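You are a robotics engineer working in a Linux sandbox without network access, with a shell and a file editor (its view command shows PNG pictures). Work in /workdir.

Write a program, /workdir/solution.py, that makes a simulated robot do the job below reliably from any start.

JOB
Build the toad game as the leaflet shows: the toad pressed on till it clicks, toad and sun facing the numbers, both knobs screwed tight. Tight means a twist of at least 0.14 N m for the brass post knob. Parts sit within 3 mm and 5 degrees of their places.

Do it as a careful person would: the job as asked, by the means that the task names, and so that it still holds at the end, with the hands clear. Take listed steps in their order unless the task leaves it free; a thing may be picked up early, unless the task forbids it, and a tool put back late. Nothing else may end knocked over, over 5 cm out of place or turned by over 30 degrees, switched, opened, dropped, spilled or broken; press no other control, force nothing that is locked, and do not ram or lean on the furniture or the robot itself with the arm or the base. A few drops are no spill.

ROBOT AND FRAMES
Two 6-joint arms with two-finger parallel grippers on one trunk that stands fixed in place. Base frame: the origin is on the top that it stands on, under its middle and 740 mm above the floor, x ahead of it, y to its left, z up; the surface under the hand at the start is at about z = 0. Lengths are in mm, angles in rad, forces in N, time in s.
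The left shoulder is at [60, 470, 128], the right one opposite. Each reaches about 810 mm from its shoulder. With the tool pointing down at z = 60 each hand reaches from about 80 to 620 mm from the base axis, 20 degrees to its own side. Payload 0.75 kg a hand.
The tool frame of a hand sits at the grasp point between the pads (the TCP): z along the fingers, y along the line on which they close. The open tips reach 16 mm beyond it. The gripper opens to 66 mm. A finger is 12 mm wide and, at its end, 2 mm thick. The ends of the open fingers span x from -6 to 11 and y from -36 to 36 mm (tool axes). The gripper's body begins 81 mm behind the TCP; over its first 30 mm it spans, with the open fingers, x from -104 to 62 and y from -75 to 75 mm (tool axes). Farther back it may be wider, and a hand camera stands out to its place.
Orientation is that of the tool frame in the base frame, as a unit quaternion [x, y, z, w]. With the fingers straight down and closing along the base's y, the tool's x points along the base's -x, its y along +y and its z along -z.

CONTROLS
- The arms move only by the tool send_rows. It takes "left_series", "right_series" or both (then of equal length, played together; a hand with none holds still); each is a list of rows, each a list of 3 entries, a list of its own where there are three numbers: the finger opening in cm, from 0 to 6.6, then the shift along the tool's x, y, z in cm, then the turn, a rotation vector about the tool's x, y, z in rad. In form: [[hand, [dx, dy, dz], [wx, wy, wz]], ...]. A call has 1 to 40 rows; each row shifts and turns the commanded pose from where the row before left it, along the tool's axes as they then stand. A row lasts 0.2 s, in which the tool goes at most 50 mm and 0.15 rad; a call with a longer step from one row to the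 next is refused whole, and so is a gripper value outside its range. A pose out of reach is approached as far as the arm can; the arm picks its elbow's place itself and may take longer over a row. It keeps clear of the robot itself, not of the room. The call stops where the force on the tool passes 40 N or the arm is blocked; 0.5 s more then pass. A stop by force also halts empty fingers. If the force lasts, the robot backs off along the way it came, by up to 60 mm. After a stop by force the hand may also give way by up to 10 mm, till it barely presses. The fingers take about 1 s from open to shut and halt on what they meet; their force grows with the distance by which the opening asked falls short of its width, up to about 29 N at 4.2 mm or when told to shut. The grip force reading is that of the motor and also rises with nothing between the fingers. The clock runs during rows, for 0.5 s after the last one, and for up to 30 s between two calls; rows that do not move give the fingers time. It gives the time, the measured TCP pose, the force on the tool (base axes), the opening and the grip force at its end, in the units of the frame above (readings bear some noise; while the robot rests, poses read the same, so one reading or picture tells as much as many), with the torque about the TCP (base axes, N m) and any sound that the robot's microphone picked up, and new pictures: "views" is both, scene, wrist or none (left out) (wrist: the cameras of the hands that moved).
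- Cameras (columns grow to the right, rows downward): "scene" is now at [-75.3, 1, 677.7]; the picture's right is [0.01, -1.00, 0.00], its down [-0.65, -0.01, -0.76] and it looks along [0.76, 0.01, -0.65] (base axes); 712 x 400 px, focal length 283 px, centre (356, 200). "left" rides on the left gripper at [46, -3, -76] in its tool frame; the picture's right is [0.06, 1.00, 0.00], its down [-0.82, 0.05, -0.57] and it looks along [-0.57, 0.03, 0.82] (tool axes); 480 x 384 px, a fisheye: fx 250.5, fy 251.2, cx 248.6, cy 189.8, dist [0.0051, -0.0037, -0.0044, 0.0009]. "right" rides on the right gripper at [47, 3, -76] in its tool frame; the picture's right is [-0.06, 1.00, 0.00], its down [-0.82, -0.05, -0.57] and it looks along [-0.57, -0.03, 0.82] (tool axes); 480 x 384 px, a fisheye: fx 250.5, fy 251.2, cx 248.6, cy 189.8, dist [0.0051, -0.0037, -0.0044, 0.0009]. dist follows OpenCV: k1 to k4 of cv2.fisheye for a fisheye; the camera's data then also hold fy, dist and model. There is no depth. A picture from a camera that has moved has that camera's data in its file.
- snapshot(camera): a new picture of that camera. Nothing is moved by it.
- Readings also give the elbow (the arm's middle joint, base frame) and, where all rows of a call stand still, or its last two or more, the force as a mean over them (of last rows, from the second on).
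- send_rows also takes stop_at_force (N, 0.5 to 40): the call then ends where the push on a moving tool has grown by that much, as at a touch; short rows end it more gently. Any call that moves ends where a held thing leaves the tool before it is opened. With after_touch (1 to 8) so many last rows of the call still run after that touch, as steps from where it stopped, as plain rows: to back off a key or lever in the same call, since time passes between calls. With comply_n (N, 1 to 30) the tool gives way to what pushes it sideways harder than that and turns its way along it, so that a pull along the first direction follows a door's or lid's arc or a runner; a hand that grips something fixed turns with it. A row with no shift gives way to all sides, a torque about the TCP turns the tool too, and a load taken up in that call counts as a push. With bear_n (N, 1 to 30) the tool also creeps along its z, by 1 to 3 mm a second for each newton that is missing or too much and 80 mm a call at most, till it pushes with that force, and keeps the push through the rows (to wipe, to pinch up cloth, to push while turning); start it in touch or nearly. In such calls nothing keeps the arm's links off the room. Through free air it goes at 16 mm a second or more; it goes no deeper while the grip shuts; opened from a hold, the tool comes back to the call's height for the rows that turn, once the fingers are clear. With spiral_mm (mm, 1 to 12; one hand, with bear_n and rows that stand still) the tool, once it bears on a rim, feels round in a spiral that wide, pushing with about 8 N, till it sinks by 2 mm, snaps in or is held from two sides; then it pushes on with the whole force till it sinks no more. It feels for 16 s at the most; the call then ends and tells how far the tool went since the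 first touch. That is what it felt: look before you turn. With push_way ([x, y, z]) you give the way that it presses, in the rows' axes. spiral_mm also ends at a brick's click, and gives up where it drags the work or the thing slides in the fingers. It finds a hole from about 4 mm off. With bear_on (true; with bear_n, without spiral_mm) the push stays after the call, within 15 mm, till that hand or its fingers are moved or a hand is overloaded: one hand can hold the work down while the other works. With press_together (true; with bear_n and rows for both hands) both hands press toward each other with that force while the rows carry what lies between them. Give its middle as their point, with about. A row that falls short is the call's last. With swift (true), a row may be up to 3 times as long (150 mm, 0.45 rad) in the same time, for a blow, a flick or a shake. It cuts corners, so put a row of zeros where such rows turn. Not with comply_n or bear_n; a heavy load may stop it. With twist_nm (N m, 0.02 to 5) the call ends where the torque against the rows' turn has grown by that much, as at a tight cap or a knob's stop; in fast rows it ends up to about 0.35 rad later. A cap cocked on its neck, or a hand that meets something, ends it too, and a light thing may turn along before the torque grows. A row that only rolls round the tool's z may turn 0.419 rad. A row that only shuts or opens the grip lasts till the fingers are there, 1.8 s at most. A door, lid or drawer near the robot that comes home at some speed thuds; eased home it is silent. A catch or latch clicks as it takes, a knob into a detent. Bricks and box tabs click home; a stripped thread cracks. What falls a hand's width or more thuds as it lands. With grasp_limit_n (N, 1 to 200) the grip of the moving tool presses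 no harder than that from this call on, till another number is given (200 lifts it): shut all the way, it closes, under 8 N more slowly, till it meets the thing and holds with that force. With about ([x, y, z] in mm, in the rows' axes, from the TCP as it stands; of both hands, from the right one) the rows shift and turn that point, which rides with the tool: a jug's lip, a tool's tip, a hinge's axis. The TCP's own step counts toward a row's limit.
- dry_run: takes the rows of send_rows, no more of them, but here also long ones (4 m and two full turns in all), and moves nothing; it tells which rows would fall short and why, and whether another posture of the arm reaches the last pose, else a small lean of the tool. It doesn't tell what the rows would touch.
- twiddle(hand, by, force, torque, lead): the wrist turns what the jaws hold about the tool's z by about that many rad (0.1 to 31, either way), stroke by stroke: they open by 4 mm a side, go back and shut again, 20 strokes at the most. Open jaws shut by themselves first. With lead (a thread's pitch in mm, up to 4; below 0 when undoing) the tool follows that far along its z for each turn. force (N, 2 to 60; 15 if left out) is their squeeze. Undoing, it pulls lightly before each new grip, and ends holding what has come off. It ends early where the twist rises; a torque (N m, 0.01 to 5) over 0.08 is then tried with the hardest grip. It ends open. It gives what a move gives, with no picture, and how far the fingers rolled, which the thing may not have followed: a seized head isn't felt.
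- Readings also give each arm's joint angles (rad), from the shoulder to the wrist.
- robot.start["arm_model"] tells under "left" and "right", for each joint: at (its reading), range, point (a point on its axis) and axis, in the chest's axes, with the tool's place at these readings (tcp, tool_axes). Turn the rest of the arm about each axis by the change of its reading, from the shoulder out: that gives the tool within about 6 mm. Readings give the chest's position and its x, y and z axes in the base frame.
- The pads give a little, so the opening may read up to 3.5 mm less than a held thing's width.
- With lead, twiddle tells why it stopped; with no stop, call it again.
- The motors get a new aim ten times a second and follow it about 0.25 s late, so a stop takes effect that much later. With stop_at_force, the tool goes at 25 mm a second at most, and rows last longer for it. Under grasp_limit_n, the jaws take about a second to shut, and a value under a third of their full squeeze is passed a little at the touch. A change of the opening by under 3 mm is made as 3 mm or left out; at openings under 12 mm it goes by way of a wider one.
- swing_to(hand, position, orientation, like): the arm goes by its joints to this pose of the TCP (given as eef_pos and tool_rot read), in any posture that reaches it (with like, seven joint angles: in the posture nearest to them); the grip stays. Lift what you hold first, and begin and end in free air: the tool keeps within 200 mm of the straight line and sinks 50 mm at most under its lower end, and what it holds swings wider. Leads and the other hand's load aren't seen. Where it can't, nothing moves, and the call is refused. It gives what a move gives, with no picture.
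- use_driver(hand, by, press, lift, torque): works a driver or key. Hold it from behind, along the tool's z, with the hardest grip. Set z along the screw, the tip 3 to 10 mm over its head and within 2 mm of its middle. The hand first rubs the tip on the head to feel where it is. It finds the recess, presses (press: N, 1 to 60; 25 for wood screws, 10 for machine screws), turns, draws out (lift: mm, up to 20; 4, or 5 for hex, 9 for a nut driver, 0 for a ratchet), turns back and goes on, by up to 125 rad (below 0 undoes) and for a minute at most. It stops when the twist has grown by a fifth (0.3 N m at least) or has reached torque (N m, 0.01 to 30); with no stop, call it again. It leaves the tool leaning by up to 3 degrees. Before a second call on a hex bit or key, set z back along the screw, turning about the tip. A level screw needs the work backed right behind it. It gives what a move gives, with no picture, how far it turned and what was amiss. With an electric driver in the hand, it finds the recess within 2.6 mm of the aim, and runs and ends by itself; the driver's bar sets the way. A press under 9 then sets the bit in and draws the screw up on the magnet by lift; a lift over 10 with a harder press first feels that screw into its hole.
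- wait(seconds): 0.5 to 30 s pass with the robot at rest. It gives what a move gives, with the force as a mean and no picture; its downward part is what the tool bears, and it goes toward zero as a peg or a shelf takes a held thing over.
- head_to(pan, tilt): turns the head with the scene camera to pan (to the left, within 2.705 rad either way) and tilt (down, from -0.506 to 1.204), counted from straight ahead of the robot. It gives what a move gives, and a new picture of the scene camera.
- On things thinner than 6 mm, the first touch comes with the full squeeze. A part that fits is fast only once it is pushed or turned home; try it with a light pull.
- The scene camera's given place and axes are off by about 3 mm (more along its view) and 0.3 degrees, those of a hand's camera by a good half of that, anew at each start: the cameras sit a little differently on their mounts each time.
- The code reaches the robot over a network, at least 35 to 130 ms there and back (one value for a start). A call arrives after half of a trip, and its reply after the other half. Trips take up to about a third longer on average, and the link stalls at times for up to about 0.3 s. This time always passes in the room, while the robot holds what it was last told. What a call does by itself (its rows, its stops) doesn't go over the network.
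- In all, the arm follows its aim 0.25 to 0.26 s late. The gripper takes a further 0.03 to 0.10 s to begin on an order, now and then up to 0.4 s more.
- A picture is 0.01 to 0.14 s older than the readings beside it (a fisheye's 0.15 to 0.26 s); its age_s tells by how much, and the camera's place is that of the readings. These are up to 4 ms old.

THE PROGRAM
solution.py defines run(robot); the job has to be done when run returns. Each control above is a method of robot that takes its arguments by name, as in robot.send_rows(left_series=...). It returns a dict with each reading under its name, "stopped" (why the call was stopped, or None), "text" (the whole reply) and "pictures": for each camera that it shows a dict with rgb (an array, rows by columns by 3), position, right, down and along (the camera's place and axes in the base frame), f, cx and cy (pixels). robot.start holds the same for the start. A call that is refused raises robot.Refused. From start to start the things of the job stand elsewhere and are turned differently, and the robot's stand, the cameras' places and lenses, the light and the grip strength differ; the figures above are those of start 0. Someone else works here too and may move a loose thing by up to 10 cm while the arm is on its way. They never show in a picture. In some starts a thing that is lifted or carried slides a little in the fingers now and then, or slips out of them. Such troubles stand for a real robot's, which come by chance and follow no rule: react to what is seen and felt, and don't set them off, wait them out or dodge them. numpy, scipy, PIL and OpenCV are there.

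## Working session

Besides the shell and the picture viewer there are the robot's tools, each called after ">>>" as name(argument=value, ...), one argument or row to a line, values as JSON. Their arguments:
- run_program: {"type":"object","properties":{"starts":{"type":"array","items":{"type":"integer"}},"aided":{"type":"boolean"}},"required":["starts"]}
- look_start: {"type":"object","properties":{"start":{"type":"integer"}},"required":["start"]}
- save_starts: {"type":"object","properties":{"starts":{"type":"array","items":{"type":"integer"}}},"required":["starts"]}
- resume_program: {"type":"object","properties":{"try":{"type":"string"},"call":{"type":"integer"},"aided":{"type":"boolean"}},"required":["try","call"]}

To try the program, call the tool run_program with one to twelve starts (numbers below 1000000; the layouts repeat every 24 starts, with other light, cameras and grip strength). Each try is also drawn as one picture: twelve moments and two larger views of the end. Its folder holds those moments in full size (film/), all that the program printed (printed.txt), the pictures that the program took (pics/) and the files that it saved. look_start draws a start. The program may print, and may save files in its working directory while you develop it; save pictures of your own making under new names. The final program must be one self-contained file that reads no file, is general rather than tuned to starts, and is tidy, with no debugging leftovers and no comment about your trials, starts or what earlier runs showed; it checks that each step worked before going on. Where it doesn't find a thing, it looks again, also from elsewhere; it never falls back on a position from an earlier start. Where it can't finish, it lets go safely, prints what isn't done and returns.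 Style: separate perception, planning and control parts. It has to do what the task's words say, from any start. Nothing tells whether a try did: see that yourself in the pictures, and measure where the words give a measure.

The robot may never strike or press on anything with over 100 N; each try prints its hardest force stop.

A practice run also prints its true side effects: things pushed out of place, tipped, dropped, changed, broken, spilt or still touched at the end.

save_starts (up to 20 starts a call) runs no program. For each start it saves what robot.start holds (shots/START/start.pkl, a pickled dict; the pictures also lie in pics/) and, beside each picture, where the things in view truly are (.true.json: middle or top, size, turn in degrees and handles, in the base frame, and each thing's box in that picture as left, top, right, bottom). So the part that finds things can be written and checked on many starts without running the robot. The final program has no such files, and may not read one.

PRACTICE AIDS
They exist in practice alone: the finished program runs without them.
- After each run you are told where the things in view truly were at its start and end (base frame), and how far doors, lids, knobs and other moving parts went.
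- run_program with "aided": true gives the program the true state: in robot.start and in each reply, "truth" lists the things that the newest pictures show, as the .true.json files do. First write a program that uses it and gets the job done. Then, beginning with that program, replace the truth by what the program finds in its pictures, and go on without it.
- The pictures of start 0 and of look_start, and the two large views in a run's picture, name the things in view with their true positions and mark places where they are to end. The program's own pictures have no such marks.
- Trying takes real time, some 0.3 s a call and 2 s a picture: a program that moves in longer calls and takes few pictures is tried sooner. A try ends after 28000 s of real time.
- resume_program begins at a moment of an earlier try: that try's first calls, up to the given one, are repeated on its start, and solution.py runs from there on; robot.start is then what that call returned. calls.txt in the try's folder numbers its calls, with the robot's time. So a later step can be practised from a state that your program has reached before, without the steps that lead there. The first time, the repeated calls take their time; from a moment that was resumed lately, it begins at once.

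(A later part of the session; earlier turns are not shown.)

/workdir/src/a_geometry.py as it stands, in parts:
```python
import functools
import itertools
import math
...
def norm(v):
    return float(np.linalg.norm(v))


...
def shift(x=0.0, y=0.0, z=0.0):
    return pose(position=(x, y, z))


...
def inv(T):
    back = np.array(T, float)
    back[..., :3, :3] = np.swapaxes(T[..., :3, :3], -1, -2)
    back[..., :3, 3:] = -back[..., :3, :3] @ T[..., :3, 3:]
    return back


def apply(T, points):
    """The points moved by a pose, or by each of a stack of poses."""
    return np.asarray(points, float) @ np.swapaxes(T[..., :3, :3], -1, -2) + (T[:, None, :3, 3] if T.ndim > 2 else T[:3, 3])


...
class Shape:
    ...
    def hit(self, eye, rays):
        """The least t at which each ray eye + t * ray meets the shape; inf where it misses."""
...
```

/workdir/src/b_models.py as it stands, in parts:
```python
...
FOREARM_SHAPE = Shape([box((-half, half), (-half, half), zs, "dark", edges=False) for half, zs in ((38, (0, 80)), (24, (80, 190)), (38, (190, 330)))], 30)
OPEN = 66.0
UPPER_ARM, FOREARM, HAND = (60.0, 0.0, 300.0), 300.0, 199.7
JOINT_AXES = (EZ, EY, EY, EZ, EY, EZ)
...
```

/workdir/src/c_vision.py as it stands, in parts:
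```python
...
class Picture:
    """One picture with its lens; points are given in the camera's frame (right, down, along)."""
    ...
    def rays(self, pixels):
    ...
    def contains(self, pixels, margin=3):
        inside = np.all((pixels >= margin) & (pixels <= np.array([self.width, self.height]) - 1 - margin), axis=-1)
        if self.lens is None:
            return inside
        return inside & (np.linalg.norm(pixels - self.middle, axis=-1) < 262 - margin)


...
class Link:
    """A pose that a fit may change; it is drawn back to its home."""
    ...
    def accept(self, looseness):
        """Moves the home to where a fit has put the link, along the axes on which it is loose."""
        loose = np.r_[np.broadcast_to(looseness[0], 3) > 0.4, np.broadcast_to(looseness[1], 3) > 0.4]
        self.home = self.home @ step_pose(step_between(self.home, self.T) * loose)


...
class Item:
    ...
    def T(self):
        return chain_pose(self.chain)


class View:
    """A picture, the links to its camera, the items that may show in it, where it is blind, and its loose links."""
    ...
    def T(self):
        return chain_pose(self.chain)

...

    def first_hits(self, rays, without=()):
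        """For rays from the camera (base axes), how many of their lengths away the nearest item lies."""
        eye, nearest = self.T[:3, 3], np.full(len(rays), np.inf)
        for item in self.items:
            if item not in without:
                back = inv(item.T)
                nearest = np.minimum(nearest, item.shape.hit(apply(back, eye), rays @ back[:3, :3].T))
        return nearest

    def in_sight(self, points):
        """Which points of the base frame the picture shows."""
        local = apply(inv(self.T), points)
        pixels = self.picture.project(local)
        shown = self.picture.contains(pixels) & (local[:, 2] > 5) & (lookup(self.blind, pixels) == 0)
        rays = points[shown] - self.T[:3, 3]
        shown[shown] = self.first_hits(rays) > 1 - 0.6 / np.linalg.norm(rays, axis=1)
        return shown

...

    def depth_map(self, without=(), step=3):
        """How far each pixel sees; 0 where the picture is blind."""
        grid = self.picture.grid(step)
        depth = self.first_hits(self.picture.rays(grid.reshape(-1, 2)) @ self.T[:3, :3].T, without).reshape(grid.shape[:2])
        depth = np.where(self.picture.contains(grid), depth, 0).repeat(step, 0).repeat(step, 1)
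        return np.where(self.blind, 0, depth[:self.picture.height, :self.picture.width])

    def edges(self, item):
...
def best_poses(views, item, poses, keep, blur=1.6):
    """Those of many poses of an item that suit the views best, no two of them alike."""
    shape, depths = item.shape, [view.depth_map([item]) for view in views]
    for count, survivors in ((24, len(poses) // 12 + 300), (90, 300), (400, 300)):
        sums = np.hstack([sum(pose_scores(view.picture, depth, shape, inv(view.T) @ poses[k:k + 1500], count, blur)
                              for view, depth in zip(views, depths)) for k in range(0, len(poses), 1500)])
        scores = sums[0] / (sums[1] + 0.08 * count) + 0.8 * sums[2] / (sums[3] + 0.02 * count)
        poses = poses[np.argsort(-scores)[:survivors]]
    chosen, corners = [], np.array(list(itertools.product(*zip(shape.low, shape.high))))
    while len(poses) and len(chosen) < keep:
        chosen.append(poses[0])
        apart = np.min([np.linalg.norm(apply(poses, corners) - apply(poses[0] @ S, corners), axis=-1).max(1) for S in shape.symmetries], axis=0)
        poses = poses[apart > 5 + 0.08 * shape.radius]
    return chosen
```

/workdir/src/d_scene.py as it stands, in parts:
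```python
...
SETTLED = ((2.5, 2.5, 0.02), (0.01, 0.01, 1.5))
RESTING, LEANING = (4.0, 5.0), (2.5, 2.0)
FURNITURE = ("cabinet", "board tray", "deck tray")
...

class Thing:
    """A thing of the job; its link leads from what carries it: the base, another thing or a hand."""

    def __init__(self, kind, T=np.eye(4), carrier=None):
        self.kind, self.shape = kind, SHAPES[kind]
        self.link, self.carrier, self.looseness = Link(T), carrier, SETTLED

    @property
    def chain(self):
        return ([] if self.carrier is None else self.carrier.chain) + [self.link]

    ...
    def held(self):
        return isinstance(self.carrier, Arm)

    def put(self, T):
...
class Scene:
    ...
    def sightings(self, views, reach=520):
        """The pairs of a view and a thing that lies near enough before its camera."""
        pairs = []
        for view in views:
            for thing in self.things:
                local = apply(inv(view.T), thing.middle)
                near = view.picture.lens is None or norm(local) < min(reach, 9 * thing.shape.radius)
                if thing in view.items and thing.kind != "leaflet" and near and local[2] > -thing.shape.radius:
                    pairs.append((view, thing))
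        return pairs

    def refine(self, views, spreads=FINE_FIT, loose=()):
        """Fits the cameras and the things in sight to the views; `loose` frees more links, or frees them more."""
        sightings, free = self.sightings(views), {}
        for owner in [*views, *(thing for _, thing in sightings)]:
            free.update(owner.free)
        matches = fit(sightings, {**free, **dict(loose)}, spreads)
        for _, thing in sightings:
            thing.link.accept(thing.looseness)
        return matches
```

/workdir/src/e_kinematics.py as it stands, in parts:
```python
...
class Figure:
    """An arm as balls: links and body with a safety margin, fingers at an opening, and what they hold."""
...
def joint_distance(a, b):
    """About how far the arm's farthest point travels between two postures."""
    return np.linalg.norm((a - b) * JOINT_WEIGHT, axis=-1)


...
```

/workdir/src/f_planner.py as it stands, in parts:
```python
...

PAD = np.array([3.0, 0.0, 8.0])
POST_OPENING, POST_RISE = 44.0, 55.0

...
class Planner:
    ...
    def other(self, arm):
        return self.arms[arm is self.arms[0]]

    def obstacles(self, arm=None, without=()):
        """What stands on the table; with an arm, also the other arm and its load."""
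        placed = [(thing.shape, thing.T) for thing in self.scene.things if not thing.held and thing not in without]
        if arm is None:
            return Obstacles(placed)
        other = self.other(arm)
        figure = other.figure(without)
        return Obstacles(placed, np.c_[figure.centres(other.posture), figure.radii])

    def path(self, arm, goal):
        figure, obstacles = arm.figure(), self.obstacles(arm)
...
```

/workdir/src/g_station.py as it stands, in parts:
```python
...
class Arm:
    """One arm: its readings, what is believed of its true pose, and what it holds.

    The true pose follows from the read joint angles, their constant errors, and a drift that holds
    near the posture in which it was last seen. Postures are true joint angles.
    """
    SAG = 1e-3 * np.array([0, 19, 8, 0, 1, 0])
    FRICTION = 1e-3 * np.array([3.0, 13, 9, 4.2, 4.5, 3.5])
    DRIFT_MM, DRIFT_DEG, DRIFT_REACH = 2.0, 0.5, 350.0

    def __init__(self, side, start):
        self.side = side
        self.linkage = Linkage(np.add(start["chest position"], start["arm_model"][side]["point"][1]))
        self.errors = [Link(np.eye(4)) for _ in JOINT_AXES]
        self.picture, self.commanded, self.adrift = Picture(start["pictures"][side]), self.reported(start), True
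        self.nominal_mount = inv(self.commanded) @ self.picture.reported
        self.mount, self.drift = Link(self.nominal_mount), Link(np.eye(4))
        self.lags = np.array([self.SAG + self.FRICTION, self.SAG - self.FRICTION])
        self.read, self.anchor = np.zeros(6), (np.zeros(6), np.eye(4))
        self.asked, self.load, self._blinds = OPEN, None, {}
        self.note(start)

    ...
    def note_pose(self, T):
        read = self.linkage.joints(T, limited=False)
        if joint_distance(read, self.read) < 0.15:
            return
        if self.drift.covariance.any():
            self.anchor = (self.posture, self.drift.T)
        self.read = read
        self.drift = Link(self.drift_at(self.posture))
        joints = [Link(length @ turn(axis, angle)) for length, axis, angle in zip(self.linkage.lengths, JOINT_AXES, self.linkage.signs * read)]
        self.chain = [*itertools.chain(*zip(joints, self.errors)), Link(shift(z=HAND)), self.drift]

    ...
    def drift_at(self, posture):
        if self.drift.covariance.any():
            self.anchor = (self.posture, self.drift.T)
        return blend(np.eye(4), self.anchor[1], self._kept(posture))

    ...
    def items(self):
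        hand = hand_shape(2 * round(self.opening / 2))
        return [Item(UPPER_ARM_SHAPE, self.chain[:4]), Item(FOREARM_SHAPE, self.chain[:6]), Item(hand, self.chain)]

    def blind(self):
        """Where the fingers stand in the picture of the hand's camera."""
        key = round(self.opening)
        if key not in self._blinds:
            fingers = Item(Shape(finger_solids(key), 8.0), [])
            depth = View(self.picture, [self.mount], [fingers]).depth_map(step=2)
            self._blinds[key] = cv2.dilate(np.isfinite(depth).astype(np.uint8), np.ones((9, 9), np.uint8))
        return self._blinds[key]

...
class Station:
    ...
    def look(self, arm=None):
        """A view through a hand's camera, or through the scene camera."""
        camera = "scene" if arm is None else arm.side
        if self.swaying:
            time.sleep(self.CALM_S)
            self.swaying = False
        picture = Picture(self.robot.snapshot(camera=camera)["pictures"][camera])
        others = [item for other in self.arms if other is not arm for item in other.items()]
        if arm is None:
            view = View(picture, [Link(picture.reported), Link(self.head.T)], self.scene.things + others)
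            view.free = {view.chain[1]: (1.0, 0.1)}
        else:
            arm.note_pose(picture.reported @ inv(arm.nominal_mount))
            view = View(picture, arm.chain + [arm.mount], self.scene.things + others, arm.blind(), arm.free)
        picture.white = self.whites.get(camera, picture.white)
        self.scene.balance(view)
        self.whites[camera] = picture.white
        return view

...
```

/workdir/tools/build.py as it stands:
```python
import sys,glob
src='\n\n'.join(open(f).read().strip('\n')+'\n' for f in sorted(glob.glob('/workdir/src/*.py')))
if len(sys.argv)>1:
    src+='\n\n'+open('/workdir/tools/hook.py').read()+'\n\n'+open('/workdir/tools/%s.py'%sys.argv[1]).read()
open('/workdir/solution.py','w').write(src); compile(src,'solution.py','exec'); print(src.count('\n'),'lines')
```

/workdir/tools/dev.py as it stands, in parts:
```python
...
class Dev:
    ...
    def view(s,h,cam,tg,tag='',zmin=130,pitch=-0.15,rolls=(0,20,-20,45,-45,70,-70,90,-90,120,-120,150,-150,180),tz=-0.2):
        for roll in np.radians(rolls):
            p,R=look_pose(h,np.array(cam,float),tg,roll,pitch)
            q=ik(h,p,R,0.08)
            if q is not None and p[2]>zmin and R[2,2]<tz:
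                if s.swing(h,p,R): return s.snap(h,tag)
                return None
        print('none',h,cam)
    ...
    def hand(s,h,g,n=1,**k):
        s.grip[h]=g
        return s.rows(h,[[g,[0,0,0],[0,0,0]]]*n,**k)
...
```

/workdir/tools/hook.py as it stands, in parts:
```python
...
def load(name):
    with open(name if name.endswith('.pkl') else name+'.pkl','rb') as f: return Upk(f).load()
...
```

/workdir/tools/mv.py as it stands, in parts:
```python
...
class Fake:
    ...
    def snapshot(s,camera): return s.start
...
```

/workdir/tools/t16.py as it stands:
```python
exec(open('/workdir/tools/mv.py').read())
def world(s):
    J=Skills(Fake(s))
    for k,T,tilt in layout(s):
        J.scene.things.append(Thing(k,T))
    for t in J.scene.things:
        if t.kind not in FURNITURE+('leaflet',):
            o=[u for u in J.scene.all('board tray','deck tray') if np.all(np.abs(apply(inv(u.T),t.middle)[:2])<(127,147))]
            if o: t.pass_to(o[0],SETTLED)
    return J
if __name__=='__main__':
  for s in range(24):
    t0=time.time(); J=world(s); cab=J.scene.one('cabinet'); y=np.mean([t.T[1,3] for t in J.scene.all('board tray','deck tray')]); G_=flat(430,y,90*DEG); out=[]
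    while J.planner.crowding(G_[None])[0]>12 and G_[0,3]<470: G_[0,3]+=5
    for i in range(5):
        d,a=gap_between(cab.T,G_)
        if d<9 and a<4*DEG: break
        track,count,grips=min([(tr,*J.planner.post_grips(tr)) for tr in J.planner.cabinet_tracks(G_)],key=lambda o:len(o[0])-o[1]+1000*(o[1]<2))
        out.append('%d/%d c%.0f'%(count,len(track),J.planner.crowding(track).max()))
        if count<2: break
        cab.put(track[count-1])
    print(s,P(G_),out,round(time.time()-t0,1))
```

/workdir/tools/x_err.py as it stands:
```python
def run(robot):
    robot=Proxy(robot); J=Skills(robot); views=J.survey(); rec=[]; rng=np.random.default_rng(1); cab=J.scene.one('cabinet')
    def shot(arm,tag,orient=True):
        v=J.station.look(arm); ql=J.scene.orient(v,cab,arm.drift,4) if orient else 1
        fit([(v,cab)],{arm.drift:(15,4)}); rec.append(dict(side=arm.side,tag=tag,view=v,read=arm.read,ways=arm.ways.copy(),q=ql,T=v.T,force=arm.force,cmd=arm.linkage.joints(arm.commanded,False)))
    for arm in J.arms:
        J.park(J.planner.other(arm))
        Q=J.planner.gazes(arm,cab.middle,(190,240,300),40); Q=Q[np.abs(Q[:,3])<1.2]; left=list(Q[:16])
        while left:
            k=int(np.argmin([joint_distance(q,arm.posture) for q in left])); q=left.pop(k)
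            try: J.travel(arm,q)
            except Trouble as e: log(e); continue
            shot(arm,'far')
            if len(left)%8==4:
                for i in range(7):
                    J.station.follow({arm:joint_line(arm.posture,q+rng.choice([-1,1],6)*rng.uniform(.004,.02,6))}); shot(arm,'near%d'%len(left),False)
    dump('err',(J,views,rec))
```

View /workdir/start0/pics/000_scene.png

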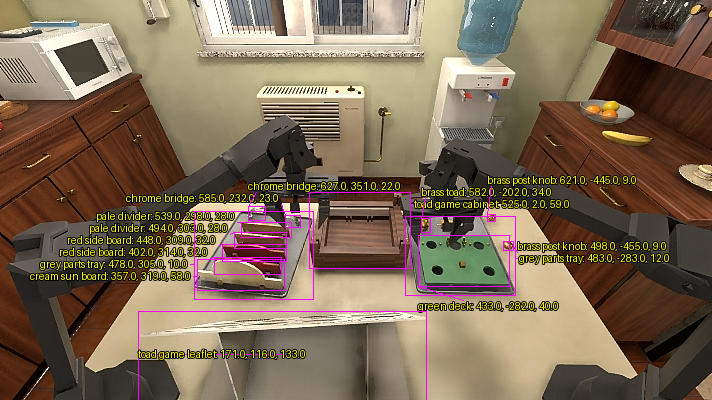

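```bash
cd /workdir && python3 tools/build.py x_drag && time python3 tools/t16.py
```

```text
1759 lines
0 (430.0 11.0 0.0 | 0.0 0.0 90.0) ['9/9 c0'] 0.1
1 (430.0 -45.0 0.0 | 0.0 0.0 90.0) ['14/55 c7', '7/42 c7', '3/40 c5', '0/38 c5'] 0.9
2 (470.0 -43.0 0.0 | 0.0 0.0 90.0) ['2/38 c15', '0/38 c15'] 0.2
3 (430.0 -44.0 0.0 | 0.0 0.0 90.0) ['9/13 c0', '5/5 c0'] 0.2
4 (440.0 55.0 0.0 | 0.0 0.0 90.0) ['24/59 c7', '7/36 c7', '14/30 c7', '17/17 c7'] 0.7
5 (430.0 55.5 0.0 | 0.0 0.0 90.0) ['5/5 c0'] 0.1
6 (430.0 60.0 0.0 | 0.0 0.0 90.0) ['17/26 c14', '11/11 c1'] 0.2
7 (430.0 12.0 0.0 | 0.0 0.0 90.0) ['10/30 c16', '14/21 c16', '8/8 c0'] 0.3
8 (430.0 -45.0 0.0 | 0.0 0.0 90.0) ['21/33 c6', '13/13 c6'] 0.3
9 (430.0 69.2 0.0 | 0.0 0.0 90.0) ['8/29 c1', '0/22 c1'] 0.2
10 (430.0 49.5 0.0 | 0.0 0.0 90.0) ['2/32 c29', '6/27 c31', '0/26 c29'] 0.3
11 (430.0 12.0 0.0 | 0.0 0.0 90.0) [] 0.0
12 (430.0 6.2 0.0 | 0.0 0.0 90.0) ['6/6 c0'] 0.1
13 (430.0 -44.5 0.0 | 0.0 0.0 90.0) ['10/30 c7', '13/21 c7', '10/10 c0'] 0.3
14 (430.0 -43.0 0.0 | 0.0 0.0 90.0) ['8/35 c2', '10/28 c2', '19/19 c2'] 0.4
15 (430.0 54.5 0.0 | 0.0 0.0 90.0) ['17/25 c6', '10/10 c5'] 0.2
16 (430.0 76.2 0.0 | 0.0 0.0 90.0) ['22/33 c0', '7/13 c2', '7/7 c13'] 0.3
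17 (430.0 -50.0 0.0 | 0.0 0.0 90.0) ['15/34 c8', '17/20 c8', '4/4 c0'] 0.3
18 (430.0 39.6 0.0 | 0.0 0.0 90.0) ['15/15 c0'] 0.1
19 (430.0 -42.0 0.0 | 0.0 0.0 90.0) ['17/37 c10', '13/21 c10', '10/10 c0'] 0.3
20 (430.0 -4.1 0.0 | 0.0 0.0 90.0) ['17/34 c18', '18/18 c20'] 0.3
21 (430.0 13.0 0.0 | 0.0 0.0 90.0) ['14/29 c8', '16/16 c8'] 0.2
22 (430.0 -45.0 0.0 | 0.0 0.0 90.0) ['6/6 c0'] 0.1
23 (430.0 -41.5 0.0 | 0.0 0.0 90.0) ['17/27 c1', '12/12 c0'] 0.2
real	0m7.324s
user	0m7.460s
sys	0m0.159s
```

>>> run_program(
  starts=[0,3],
  aided=true,
)

```text
start 0: the program ran to its end; ended at 142 s after 44 calls; force stops 0; side effects: none; picture: runs/013_start0/film.png
truly, at the start (base frame, mm): toad game cabinet middle [525.0, 2.0, 59.0], turned 90.0 degrees; cream sun board middle [357.0, 319.0, 58.0], turned 83.0 degrees; red side board middle [402.0, 314.0, 32.0], turned 83.0 degrees; red side board middle [448.0, 309.0, 32.0], turned 83.0 degrees; pale divider middle [494.0, 303.0, 28.0], turned 83.0 degrees; pale divider middle [539.0, 298.0, 28.0], turned 83.0 degrees; green deck middle [433.0, -282.0, 40.0], turned 89.0 degrees; yellow paddle wheel middle [578.0, -283.0, 16.0], turned 89.0 degrees; chrome bridge middle [585.0, 232.0, 23.0], turned 83.0 degrees; chrome bridge middle [627.0, 351.0, 22.0], turned -53.0 degrees; brass toad middle [582.0, -202.0, 34.0], turned 89.0 degrees; brass post knob middle [498.0, -455.0, 9.0], turned 142.0 degrees; brass post knob middle [621.0, -445.0, 9.0], turned -131.0 degrees; toad game leaflet middle [171.0, 116.0, 133.0], turned 94.0 degrees; grey parts tray middle [483.0, -283.0, 12.0], turned 89.0 degrees; grey parts tray middle [478.0, 305.0, 10.0], turned 83.0 degrees
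truly, at the end (base frame, mm): toad game cabinet middle [432.0, 13.0, 59.0], turned 91.0 degrees; cream sun board middle [357.0, 319.0, 58.0], turned 83.0 degrees; red side board middle [402.0, 314.0, 32.0], turned 83.0 degrees; red side board middle [448.0, 309.0, 32.0], turned 83.0 degrees; pale divider middle [494.0, 303.0, 28.0], turned 83.0 degrees; pale divider middle [539.0, 298.0, 28.0], turned 83.0 degrees; green deck middle [433.0, -282.0, 40.0], turned 89.0 degrees; yellow paddle wheel middle [578.0, -283.0, 16.0], turned 89.0 degrees; chrome bridge middle [627.0, 351.0, 22.0], turned -53.0 degrees; brass toad middle [582.0, -202.0, 34.0], turned 89.0 degrees; brass post knob middle [498.0, -455.0, 9.0], turned 142.0 degrees; toad game leaflet middle [171.0, 116.0, 133.0], turned 94.0 degrees; grey parts tray middle [483.0, -283.0, 12.0], turned 89.0 degrees; grey parts tray middle [478.0, 305.0, 10.0], turned 83.0 degrees

start 3: the program ran to its end; ended at 175 s after 58 calls; force stops 0; side effects: none; picture: runs/013_start3/film.png
truly, at the start (base frame, mm): toad game cabinet middle [524.0, -44.0, 59.0], turned 80.0 degrees; cream sun board middle [398.0, 253.0, 58.0], turned 92.0 degrees; red side board middle [444.0, 254.0, 32.0], turned 92.0 degrees; red side board middle [490.0, 256.0, 32.0], turned 92.0 degrees; pale divider middle [536.0, 258.0, 28.0], turned 92.0 degrees; pale divider middle [582.0, 259.0, 28.0], turned 92.0 degrees; green deck middle [470.0, -345.0, 40.0], turned 90.0 degrees; yellow paddle wheel middle [636.0, -505.0, 11.0], turned -24.0 degrees; chrome bridge middle [637.0, 201.0, 23.0], turned 92.0 degrees; chrome bridge middle [633.0, 338.0, 23.0], turned 96.0 degrees; brass toad middle [619.0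, -263.0, 34.0], turned 90.0 degrees; brass post knob middle [590.0, -445.0, 14.0], turned 90.0 degrees; brass post knob middle [633.0, -337.0, 14.0], turned -85.0 degrees; toad game leaflet middle [202.0, -52.0, 133.0], turned 91.0 degrees; grey parts tray middle [520.0, -345.0, 12.0], turned 90.0 degrees
truly, at the end (base frame, mm): toad game cabinet middle [431.0, -49.0, 59.0], turned 89.0 degrees; cream sun board middle [398.0, 253.0, 58.0], turned 92.0 degrees; red side board middle [444.0, 254.0, 32.0], turned 92.0 degrees; red side board middle [490.0, 256.0, 32.0], turned 92.0 degrees; pale divider middle [536.0, 258.0, 28.0], turned 92.0 degrees; pale divider middle [582.0, 259.0, 28.0], turned 92.0 degrees; green deck middle [470.0, -345.0, 40.0], turned 90.0 degrees; yellow paddle wheel middle [636.0, -505.0, 11.0], turned -24.0 degrees; chrome bridge middle [637.0, 201.0, 23.0], turned 92.0 degrees; brass toad middle [619.0, -263.0, 34.0], turned 90.0 degrees; brass post knob middle [590.0, -445.0, 14.0], turned 90.0 degrees; brass post knob middle [633.0, -337.0, 14.0], turned -85.0 degrees; toad game leaflet middle [202.0, -52.0, 133.0], turned 91.0 degrees; grey parts tray middle [520.0, -345.0, 12.0], turned 90.0 degrees; grey parts tray middle [520.0, 257.0, 10.0], turned 92.0 degrees
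```

```bash
cd /workdir && cat runs/013_start0/log.txt | cut -c1-220; cat runs/013_start3/log.txt | cut -c1-220 | tail -60
```

```text
[2 1 4] locate cabinet [0.94 0.85] (528.6 -1.9 0.0 | 0.0 0.0 90.0)
[2 1 5] locate deck [0.93 0.96] (435.2 -285.0 23.0 | 0.0 0.0 89.4)
[2 1 5] locate deck tray [0.95 1.  ] (486.9 -285.0 0.0 | 0.0 0.0 89.6)
[2 1 5] locate leaflet [0.88 1.  ] (174.4 111.9 0.0 | 0.0 0.0 94.3)
[2 1 6] locate full board tray [0.95 0.72] (478.6 299.9 0.0 | 0.0 0.0 83.4)
[5 8 13] locate cabinet [0.83 0.8 ] (528.6 -1.9 0.0 | 0.0 0.0 90.0)
[7 16 21] locate cabinet [0.84 0.81] (530.1 1.5 0.0 | -0.0 0.0 90.1)
[10 30 34] locate cabinet [0.85 0.78] (528.8 3.2 0.0 | 0.0 0.0 90.2)
[17 47 54] locate cabinet [0.82 0.78] (528.0 6.2 0.0 | 0.0 0.0 90.2)
[19 57 66] locate cabinet [0.84 0.78] (527.5 4.9 0.0 | 0.0 0.0 90.1)
[22 73 81] locate cabinet [0.84 0.79] (527.3 4.7 0.1 | 0.0 0.0 90.1)
[29 97 108] locate toad [0.84 0.83] (579.7 -200.0 5.0 | 0.1 -1.7 93.1)
[29 97 109] locate wheel [0.85 0.83] (578.0 -282.5 5.6 | 1.5 0.4 90.4)
[29 97 109] locate knob [0.89 0.86] (622.6 -444.6 2.2 | -8.0 -0.9 0.3)
[29 97 110] locate knob [0.81 0.9 ] (498.5 -454.3 0.9 | -1.5 0.3 -0.0)
[31 109 123] locate bridge [0.79 1.  ] (626.7 355.3 9.4 | -0.9 -0.1 128.8)
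[31 109 126] locate bridge [0.78 1.  ] (626.5 355.6 9.4 | -1.0 -1.0 128.7)
[31 109 126] cabinet (526.4 3.2 0.1 | 0.0 0.0 89.9) None
[31 109 126] deck (434.0 -281.3 23.0 | -0.0 -0.0 89.4) deck tray
[31 109 126] deck tray (480.7 -281.3 -0.0 | -0.0 -0.0 89.5) None
[31 109 126] leaflet (174.4 111.9 0.0 | 0.0 0.0 94.3) None
[31 109 126] board tray (476.4 309.2 -0.0 | 0.0 -0.0 83.2) None
[31 109 126] sun board (358.0 322.9 5.0 | 0.0 -0.0 83.9) board tray
[31 109 126] side board (403.8 317.6 5.0 | 0.0 -0.0 83.8) board tray
[31 109 126] side board (449.0 312.3 5.0 | 0.0 -0.0 83.5) board tray
[31 109 126] divider (494.8 306.7 5.0 | 0.0 -0.0 83.6) board tray
[31 109 126] divider (540.4 301.1 5.0 | 0.0 -0.0 83.6) board tray
[31 109 126] toad (579.7 -200.0 5.0 | 0.0 0.0 93.1) deck tray
[31 109 126] wheel (578.0 -282.5 5.0 | 0.0 0.0 90.4) deck tray
[31 109 126] knob (622.6 -444.6 2.2 | -8.0 -0.9 0.3) None
[31 109 126] knob (498.5 -454.3 0.0 | 0.0 0.0 -0.0) None
[31 109 126] bridge (626.7 355.3 9.4 | -0.9 -0.1 128.8) board tray
[31 109 126] bridge (626.5 355.6 9.4 | -1.0 -1.0 128.7) board tray
[31 109 126] goal (430.0 14.0 0.0 | 0.0 0.0 90.0)
[31 109 126] grips 11 11 ['(125.0 98.0 92.0 | 180.0 0.0 180.0)', '(-119.0 98.0 92.0 | 180.0 0.0 180.0)'] crowd 0.0
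[32 117 131] fingers 44.0 [(44.0, array([-8.2,  3.4, -3.8])), (44.0, array([3.4, 0.2, 1.5]))]
[38 134 146] follow left None (-0.01 1.04 -1.04 | 0.08 -0.25 -0.14) [ 1.4 -1.4  2.3]
[38 134 146] follow right None (-0.07 -0.92 -0.39 | 0.28 -0.17 0.13) [0.6 1.8 2.4]
[39 136 147] follow left None (-0.85 0.27 -2.04 | 0.14 -0.16 -0.04) [ 0.8 -0.9  2.9]
[39 136 147] follow right None (-0.47 0.77 -0.05 | -0.04 -0.01 -0.05) [1.2 0.8 2.7]
[40 137 149] fingers 0 [(23.8, array([ 0. , -0.5,  4.5])), (23.8, array([2.6, 2.5, 5.7]))]
[41 139 153] follow left None (1.12 -2.25 -0.36 | 0.06 0.27 -0.28) [ 7.2 -6.8 -2.3]
[41 139 153] follow right None (0.58 -4.43 -0.30 | 0.35 -0.33 -0.27) [8.9 9.4 0.6]
[42 140 154] fingers 44.0 [(43.8, array([ 5.4, -6. ,  0.4])), (43.8, array([5.3, 6.9, 0.1]))]
[43 142 156] follow left None (0.07 -0.23 -2.05 | 0.27 0.35 0.33) [-0.6  0.1 -2.9]
[43 142 156] follow right None (1.33 0.96 3.48 | -0.34 0.47 0.17) [ 0.1  0.9 -3. ]
[44 142 158] locate cabinet [0.94 0.74] (434.3 14.4 0.0 | 0.0 0.0 90.8)
[44 142 158] done (434.4 14.5 0.0 | -0.0 -0.0 90.8)
[2 1 5] locate deck [0.92 0.96] (471.4 -352.2 23.0 | 0.0 0.0 89.9)
[2 1 5] locate deck tray [0.91 1.  ] (520.2 -350.2 0.0 | 0.0 0.0 89.7)
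[2 1 5] locate leaflet [0.85 1.  ] (200.5 -55.6 0.0 | 0.0 0.0 91.2)
[2 1 6] locate full board tray [0.96 0.74] (518.5 253.5 0.0 | 0.0 0.0 91.9)
[5 12 16] locate cabinet [0.87 0.94] (526.5 -48.2 0.0 | 0.0 0.0 80.1)
[8 25 28] locate cabinet [0.87 0.94] (523.3 -45.9 0.0 | 0.0 0.0 79.7)
[10 30 35] locate cabinet [0.87 0.93] (521.0 -44.8 0.0 | 0.0 0.0 79.5)
[18 56 61] locate cabinet [0.87 0.87] (522.7 -46.8 0.0 | 0.0 0.0 79.3)
[20 66 71] locate cabinet [0.87 0.85] (523.2 -46.9 0.0 | 0.0 0.0 79.4)
[23 81 87] locate cabinet [0.87 0.85] (524.2 -45.8 0.0 | 0.0 0.0 79.8)
[31 115 121] locate toad [0.82 0.85] (617.6 -264.8 6.8 | 0.7 -0.7 89.8)
[31 115 121] locate wheel [0.82 0.83] (637.8 -506.5 0.7 | -1.9 0.7 154.5)
[31 115 122] locate knob [0.85 0.75] (591.7 -446.2 5.8 | 0.8 -0.7 -0.5)
[31 115 122] locate knob [0.84 0.69] (636.2 -339.3 5.8 | -5.6 -2.8 0.2)
[33 122 130] locate bridge [0.8 1. ] (642.3 197.8 1.9 | -0.6 -3.3 -88.7)
[33 122 132] locate bridge [0.79 1.  ] (642.5 197.5 2.2 | -0.2 -4.6 -88.9)
[33 122 132] cabinet (527.3 -45.8 0.0 | 0.0 0.0 80.1) None
[33 122 132] deck (473.0 -347.7 23.0 | 0.0 0.0 90.1) deck tray
[33 122 132] deck tray (520.9 -349.6 -0.0 | 0.0 0.0 90.0) None
[33 122 132] leaflet (200.5 -55.6 0.0 | 0.0 0.0 91.2) None
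[33 122 132] board tray (521.4 257.5 -0.0 | 0.0 0.0 91.8) None
[33 122 132] sun board (399.5 253.5 5.0 | 0.0 0.0 91.9) board tray
[33 122 132] side board (445.7 255.2 5.0 | 0.0 0.0 92.2) board tray
[33 122 132] side board (492.0 256.4 5.0 | 0.0 0.0 92.2) board tray
[33 122 132] divider (538.2 258.1 5.0 | 0.0 0.0 92.2) board tray
[33 122 132] divider (584.9 260.4 5.0 | -0.0 0.0 92.1) board tray
[33 122 132] toad (617.6 -264.8 5.0 | 0.0 0.0 89.8) deck tray
[33 122 132] wheel (637.8 -506.5 0.0 | 0.0 0.0 154.5) None
[33 122 132] knob (591.7 -446.2 5.0 | 0.0 0.0 -0.5) deck tray
[33 122 132] knob (636.2 -339.3 5.8 | -5.6 -2.8 0.2) deck tray
[33 122 132] bridge (642.3 197.8 1.9 | -0.6 -3.3 -88.7) board tray
[33 122 132] bridge (642.5 197.5 2.2 | -0.2 -4.6 -88.9) board tray
[33 122 132] goal (430.0 -46.0 0.0 | 0.0 0.0 90.0)
[33 122 133] grips 13 9 ['(122.0 95.0 92.0 | 180.0 0.0 90.0)', '(-122.1 98.0 92.5 | 180.0 20.0 -0.0)'] crowd 0.0
[34 128 136] fingers 44.0 [(44.1, array([-4.5,  0.4, -0.5])), (44.1, array([-4.9, -3.2, -2. ]))]
[40 145 150] follow left None (0.63 -0.99 5.52 | -0.15 0.71 0.01) [  9.6 -10.1   1.3]
[40 145 150] follow right None (0.24 -0.82 0.28 | 0.23 -0.09 -0.14) [0.8 1.  3. ]
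[41 147 152] follow left None (-1.14 0.55 -0.11 | -0.22 0.14 -0.03) [ 7.4 -8.2  0.9]
[41 147 152] follow right None (0.17 -1.09 -0.52 | 0.17 0.01 -0.01) [1.4 0.4 2.2]
[42 148 153] fingers 0 [(23.9, array([ 7.4, -8.3, -0.1])), (23.9, array([4.9, 5. , 9.2]))]
[43 151 157] follow left None (-1.09 1.51 3.90 | -0.03 -0.01 0.94) [ 7.8 -9.8 -1. ]
[43 151 157] follow right None (0.50 -0.23 4.00 | 0.28 -0.33 0.86) [4.7 6.7 0.9]
[44 152 159] fingers 44.0 [(43.9, array([ 4.6, -5.7, -1.7])), (43.9, array([ 3.8,  5.1, -0.6]))]
[45 154 160] follow left None (0.39 -0.29 -0.61 | 0.27 0.15 -0.27) [ 1.9 -0.9 -3.2]
[45 154 160] follow right None (0.44 1.06 -1.41 | 0.11 -0.19 -0.10) [ 0.1  0.2 -2.4]
[46 154 162] locate cabinet [0.93 0.79] (446.7 -60.2 0.0 | 0.0 0.0 82.3)
[46 154 162] grips 5 5 ['(122.0 92.4 90.5 | 180.0 -20.0 90.0)', '(-122.0 92.4 90.5 | 180.0 -20.0 90.0)'] crowd 0.0
[47 156 163] fingers 44.0 [(43.9, array([ 1.1, -1.8, -3.3])), (43.9, array([ 1.1,  0.2, -3.7]))]
[52 165 172] follow left None (-1.35 0.39 3.34 | -0.17 -0.06 -0.23) [ 10.4 -10.5   1.8]
[52 165 172] follow right None (-0.76 -0.51 -0.92 | 0.35 -0.45 -0.11) [0.9 1.2 1.4]
[53 167 174] follow left None (-1.08 0.56 0.45 | -0.13 -0.06 -0.15) [ 0.  -0.8  2. ]
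[53 167 174] follow right None (0.26 -0.43 -0.71 | 0.04 0.05 -0.20) [1.3 0.6 3.1]
[54 168 175] fingers 0 [(23.9, array([-1.2, -0.1,  3.7])), (23.9, array([3.3, 2.3, 5.2]))]
[55 170 178] follow left None (-1.49 -1.66 3.96 | 0.30 0.14 0.40) [  9.  -11.   -3.6]
[55 170 178] follow right None (-3.14 -1.84 -0.11 | 0.06 -0.18 1.16) [ 6.3  5.3 -1.1]
[56 172 181] fingers 44.0 [(43.9, array([ 3.6, -3.6, -2.6])), (43.9, array([0.9, 1.7, 0.7]))]
[57 174 182] follow left None (-0.12 -0.88 0.35 | 0.23 0.13 -0.35) [ 0.6 -2.4 -2.4]
[57 174 182] follow right None (1.94 2.70 1.74 | -0.14 0.22 -0.54) [ 1.2  0.  -3.8]
[58 174 184] locate cabinet [0.91 0.79] (433.8 -50.1 0.0 | 0.0 0.0 88.7)
[58 174 184] done (433.4 -50.0 0.0 | -0.0 -0.0 88.7)
```

View /workdir/runs/013_start3/film.png

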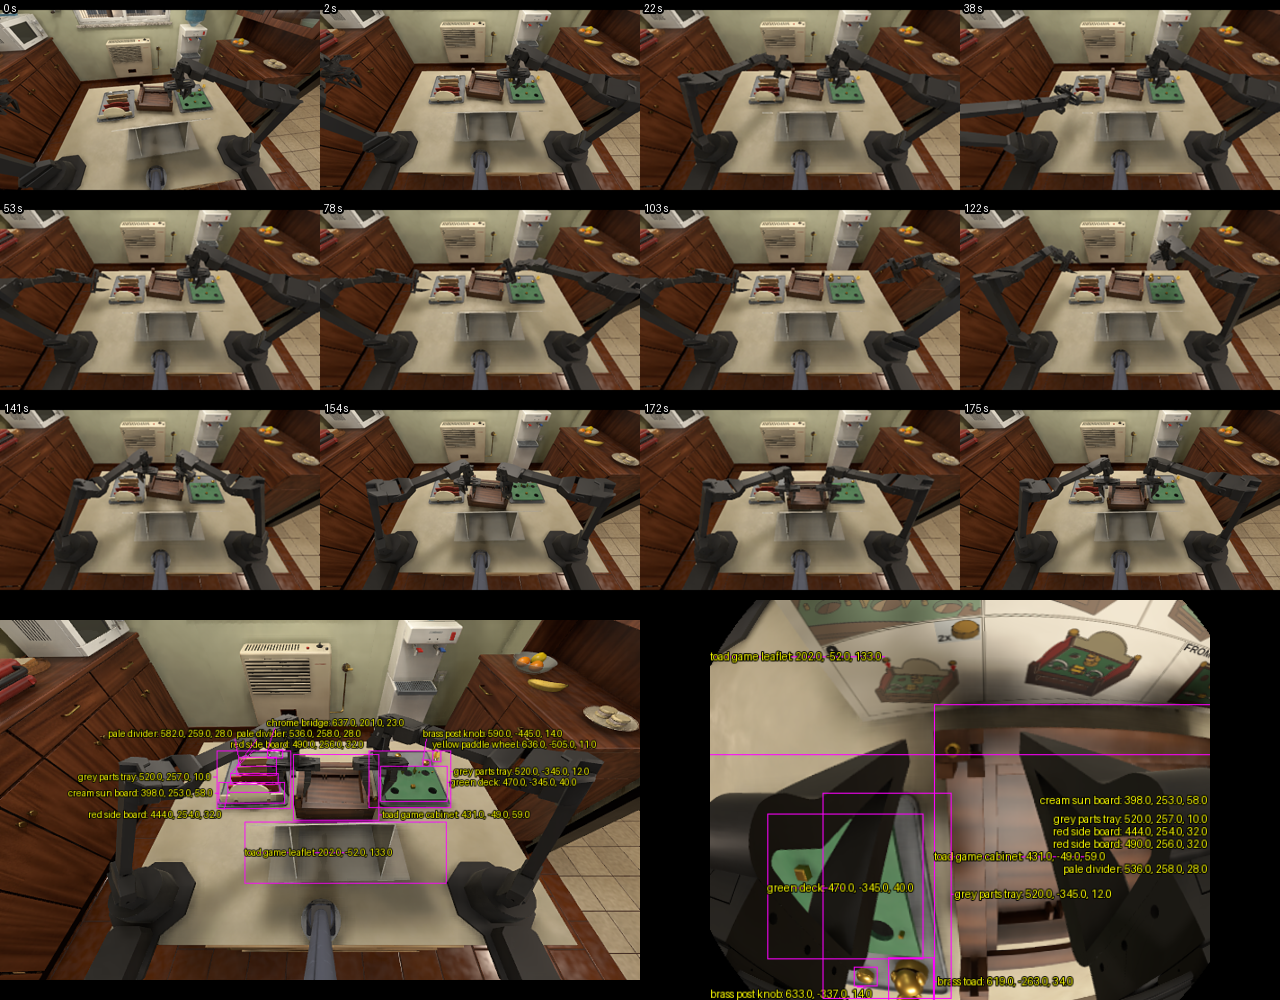

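```bash
cd /workdir && python3 - <<'EOF'
import re
def sub(f,a,b,n=1):
    s=open(f).read(); assert a in s,(f,a); open(f,'w').write(s.replace(a,b,n))
sub('src/a_geometry.py','import functools\n','import collections\nimport copy\nimport functools\n')
# twins are blind spots in a search
sub('src/c_vision.py','''    def depth_map(self, without=(), step=3):
        """How far each pixel sees; 0 where the picture is blind."""
        grid = self.picture.grid(step)
        depth = self.first_hits(self.picture.rays(grid.reshape(-1, 2)) @ self.T[:3, :3].T, without).reshape(grid.shape[:2])
        depth = np.where(self.picture.contains(grid), depth, 0).repeat(step, 0).repeat(step, 1)
        return np.where(self.blind, 0, depth[:self.picture.height, :self.picture.width])
''','''    def depth_map(self, items, step=3):
        """How far each pixel sees among some items; 0 where the picture is blind."""
        grid = self.picture.grid(step)
        depth = self.first_hits(self.picture.rays(grid.reshape(-1, 2)) @ self.T[:3, :3].T, items).reshape(grid.shape[:2])
        depth = np.where(self.picture.contains(grid), depth, 0).repeat(step, 0).repeat(step, 1)
        return np.where(self.blind, 0, depth[:self.picture.height, :self.picture.width])

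    def room_for(self, item):
        """How far each pixel sees without an item; 0 where it shows another thing of the same shape."""
        others = [other for other in self.items if other is not item]
        twins = self.depth_map([other for other in others if other.shape is item.shape])
        return np.where(ndimage.minimum_filter(np.where(twins > 0, twins, np.inf), 5) < np.inf, 0, self.depth_map(others))
''')
sub('src/c_vision.py','''    def first_hits(self, rays, without=()):
        """For rays from the camera (base axes), how many of their lengths away the nearest item lies."""
        eye, nearest = self.T[:3, 3], np.full(len(rays), np.inf)
        for item in self.items:
            if item not in without:
                back = inv(item.T)
                nearest = np.minimum(nearest, item.shape.hit(apply(back, eye), rays @ back[:3, :3].T))
        return nearest
''','''    def first_hits(self, rays, items):
        """For rays from the camera (base axes), how many of their lengths away the nearest of some items lies."""
        eye, nearest = self.T[:3, 3], np.full(len(rays), np.inf)
        for item in items:
            back = inv(item.T)
            nearest = np.minimum(nearest, item.shape.hit(apply(back, eye), rays @ back[:3, :3].T))
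        return nearest
''')
sub('src/c_vision.py','self.first_hits(rays) > 1','self.first_hits(rays, self.items) > 1')
sub('src/c_vision.py','[view.depth_map([item]) for view in views]','[view.room_for(item) for view in views]')
sub('src/g_station.py','depth = View(self.picture, [self.mount], [fingers]).depth_map(step=2)','depth = View(self.picture, [self.mount]).depth_map([fingers], step=2)')
EOF
grep -n "held\|\.load" src/*.py
```

```text
src/d_scene.py:39:    def held(self):
src/d_scene.py:105:            over = np.all(np.abs(local[:, :2]) < slab[:, :2].max(0), axis=1) & (heights < top) & (not thing.held)
src/f_planner.py:47:        placed = [(thing.shape, thing.T) for thing in self.scene.things if not thing.held and thing not in without]
src/g_station.py:23:        self.asked, self.load, self._blinds = OPEN, None, {}
src/g_station.py:76:        if self.load is None or self.load in without:
src/g_station.py:78:        return Figure(self.linkage, opening, self.load.shape, self.load.link.T)
```

```bash
cd /workdir && python3 - <<'EOF'
def sub(f,a,b,n=1):
    s=open(f).read(); assert a in s,(f,a); open(f,'w').write(s.replace(a,b,n))
# --- held things
sub('src/d_scene.py','''class Thing:
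    """A thing of the job; its link leads from what carries it: the base, another thing or a hand."""
''','''class Grip:
    """What carries a held thing: the pads of a hand, between which it may slide and turn a little."""
    PLAY = ((2.5, 0.5, 2.5), (1.2, 4.0, 1.2))

    def __init__(self, arm):
        self.arm, self.link, self.width = arm, Link(shift(*PAD)), arm.opening

    @property
    def chain(self):
        return self.arm.chain + [self.link]

    @property
    def free(self):
        return {self.link: self.PLAY, **self.arm.free}


class Thing:
    """A thing of the job; its link leads from what carries it: the base, another thing or a grip."""
''')
sub('src/d_scene.py','''        return isinstance(self.carrier, Arm)
''','''        return isinstance(self.carrier, Grip)

    @property
    def in_hand(self):
        """The pose of a held thing in the tool's frame."""
        return self.carrier.link.T @ self.link.T

    def as_now(self):
        """The thing as a picture shows it: if it is held, a twin that stays behind when the arm moves on."""
        if not self.held:
            return self
        twin = copy.copy(self)
        twin.carrier = copy.copy(self.carrier)
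        twin.carrier.arm = copy.copy(self.carrier.arm)
        return twin
''')
sub('src/d_scene.py','RESTING, LEANING = (4.0, 5.0), (2.5, 2.0)','RESTING, LEANING, FAST = (4.0, 5.0), (2.5, 2.0), (0.02, 0.02)')
sub('src/d_scene.py','''        pairs = []
        for view in views:
            for thing in self.things:
                local = apply(inv(view.T), thing.middle)
                near = view.picture.lens is None or norm(local) < min(reach, 9 * thing.shape.radius)
                if thing in view.items and thing.kind != "leaflet" and near and local[2] > -thing.shape.radius:
                    pairs.append((view, thing))
        return pairs
''','''        pairs = []
        for view in views:
            for thing in (item for item in view.items if isinstance(item, Thing) and item.kind != "leaflet"):
                local = apply(inv(view.T), thing.middle)
                near = view.picture.lens is None or norm(local) < min(reach, 12 * thing.shape.radius)
                if near and local[2] > -thing.shape.radius:
                    pairs.append((view, thing))
        return pairs
''')
sub('src/d_scene.py','''        for _, thing in sightings:
            thing.link.accept(thing.looseness)
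        return matches''','''        for _, thing in sightings:
            for link, looseness in thing.free.items():
                link.accept(looseness)
        return matches''')
sub('src/g_station.py','''        return Figure(self.linkage, opening, self.load.shape, self.load.link.T)''','''        return Figure(self.linkage, opening, self.load.shape, self.load.in_hand)''')
sub('src/g_station.py','''        others = [item for other in self.arms if other is not arm for item in other.items()]
''','''        items = [thing.as_now() for thing in self.scene.things]
        items += [item for other in self.arms if other is not arm for item in other.items()]
''')
sub('src/g_station.py','''        if arm is None:
            view = View(picture, [Link(picture.reported), Link(self.head.T)], self.scene.things + others)
            view.free = {view.chain[1]: (1.0, 0.1)}
        else:
            arm.note_pose(picture.reported @ inv(arm.nominal_mount))
            view = View(picture, arm.chain + [arm.mount], self.scene.things + others, arm.blind(), arm.free)
''','''        if arm is None:
            view = View(picture, [Link(picture.reported), Link(self.head.T)], items)
            view.free = {view.chain[1]: (1.0, 0.1)}
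        else:
            view = View(picture, arm.chain + [arm.mount], items, arm.blind(), arm.free)
''')
sub('src/g_station.py','''        picture = Picture(self.robot.snapshot(camera=camera)["pictures"][camera])
''','''        picture = Picture(self.robot.snapshot(camera=camera)["pictures"][camera])
        if arm is not None:
            arm.note_pose(picture.reported @ inv(arm.nominal_mount))
''')
sub('src/g_station.py','''        if self.drift.covariance.any():
            self.anchor = (self.posture, self.drift.T)
        self.read = read
        self.drift = Link(self.drift_at(self.posture))
''','''        drift, self.read = self.drift_at(read + self.offsets), read
        if joint_distance(self.posture, self.drift_origin) > self.DRIFT_SHARED:
            self.drift, self.drift_origin = Link(drift), self.posture
''')
sub('src/g_station.py','DRIFT_MM, DRIFT_DEG, DRIFT_REACH = 2.0, 0.5, 350.0','DRIFT_MM, DRIFT_DEG, DRIFT_REACH, DRIFT_SHARED = 2.0, 0.5, 350.0, 45.0')
sub('src/g_station.py','self.read, self.anchor = np.zeros(6), (np.zeros(6), np.eye(4))','self.read, self.drift_origin, self.anchor = np.zeros(6), np.zeros(6), (np.zeros(6), np.eye(4))')
sub('src/f_planner.py','''PAD = np.array([3.0, 0.0, 8.0])
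''','')
sub('src/b_models.py','OPEN = 66.0\n','OPEN, PAD = 66.0, np.array([3.0, 0.0, 8.0])\n')
EOF
grep -n "snapshot\|'text'\|\"text\"" -r tools/x_err.py | head -5; sed -n 1,12p runs/013_start0/calls.txt | cut -c1-200; python3 -c "
import pickle
s=pickle.load(open('/workdir/shots/0/start.pkl','rb')); print(s.keys()); print(s['text'][:1500])"
```

```text
1 1.2 s head_to
2 1.7 s snapshot
3 5.9 s swing_to
4 7.9 s send_rows
5 8.3 s snapshot
6 16.4 s send_rows
7 16.9 s snapshot
8 27.0 s send_rows
9 30.0 s send_rows
10 30.4 s snapshot
11 35.8 s send_rows
12 36.3 s snapshot
dict_keys(['stopped', 'text', 't', 'left_eef_pos', 'left_tool_rot', 'left_force', 'left_ft_torque', 'left_grip_width', 'left_grip_force', 'left_joint angles', 'left_elbow', 'right_eef_pos', 'right_tool_rot', 'right_force', 'right_ft_torque', 'right_grip_width', 'right_grip_force', 'right_joint angles', 'right_elbow', 'chest position', 'chest axes', 'head pan, tilt', 'pictures', 'arm_model'])
t: 0.0
left_eef_pos: [331.0, 122.6, 272.3]
left_tool_rot: [0.002, 1.0, 0.006, -0.004]
left_force: [0.8, 0.3, 0.7]
left_ft_torque: [0.02, 0.01, -0.01]
left_grip_width: 66.0
left_grip_force: 0.2
left_joint angles: [0.909, 0.335, 0.0, 0.963, 0.0, 1.857, 0.902]
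left_elbow: [155.2, 348.0, 391.9]
right_eef_pos: [318.3, -151.6, 236.9]
right_tool_rot: [-0.004, 1.0, -0.005, -0.004]
right_force: [0.3, -0.4, 0.4]
right_ft_torque: [0.05, -0.04, 0.02]
right_grip_width: 66.0
right_grip_force: 0.1
right_joint angles: [0.888, 0.185, 0.0, 1.304, 0.002, 1.667, 0.88]
right_elbow: [132.0, -381.9, 411.9]
chest position: [-0.1, 0.0, 128.1]
chest axes: [[1.0, 0.0004, 0.0], [-0.0004, 1.0, 0.0], [0.0, 0.0, 1.0]]
head pan, tilt: [0.012, 0.705]
```

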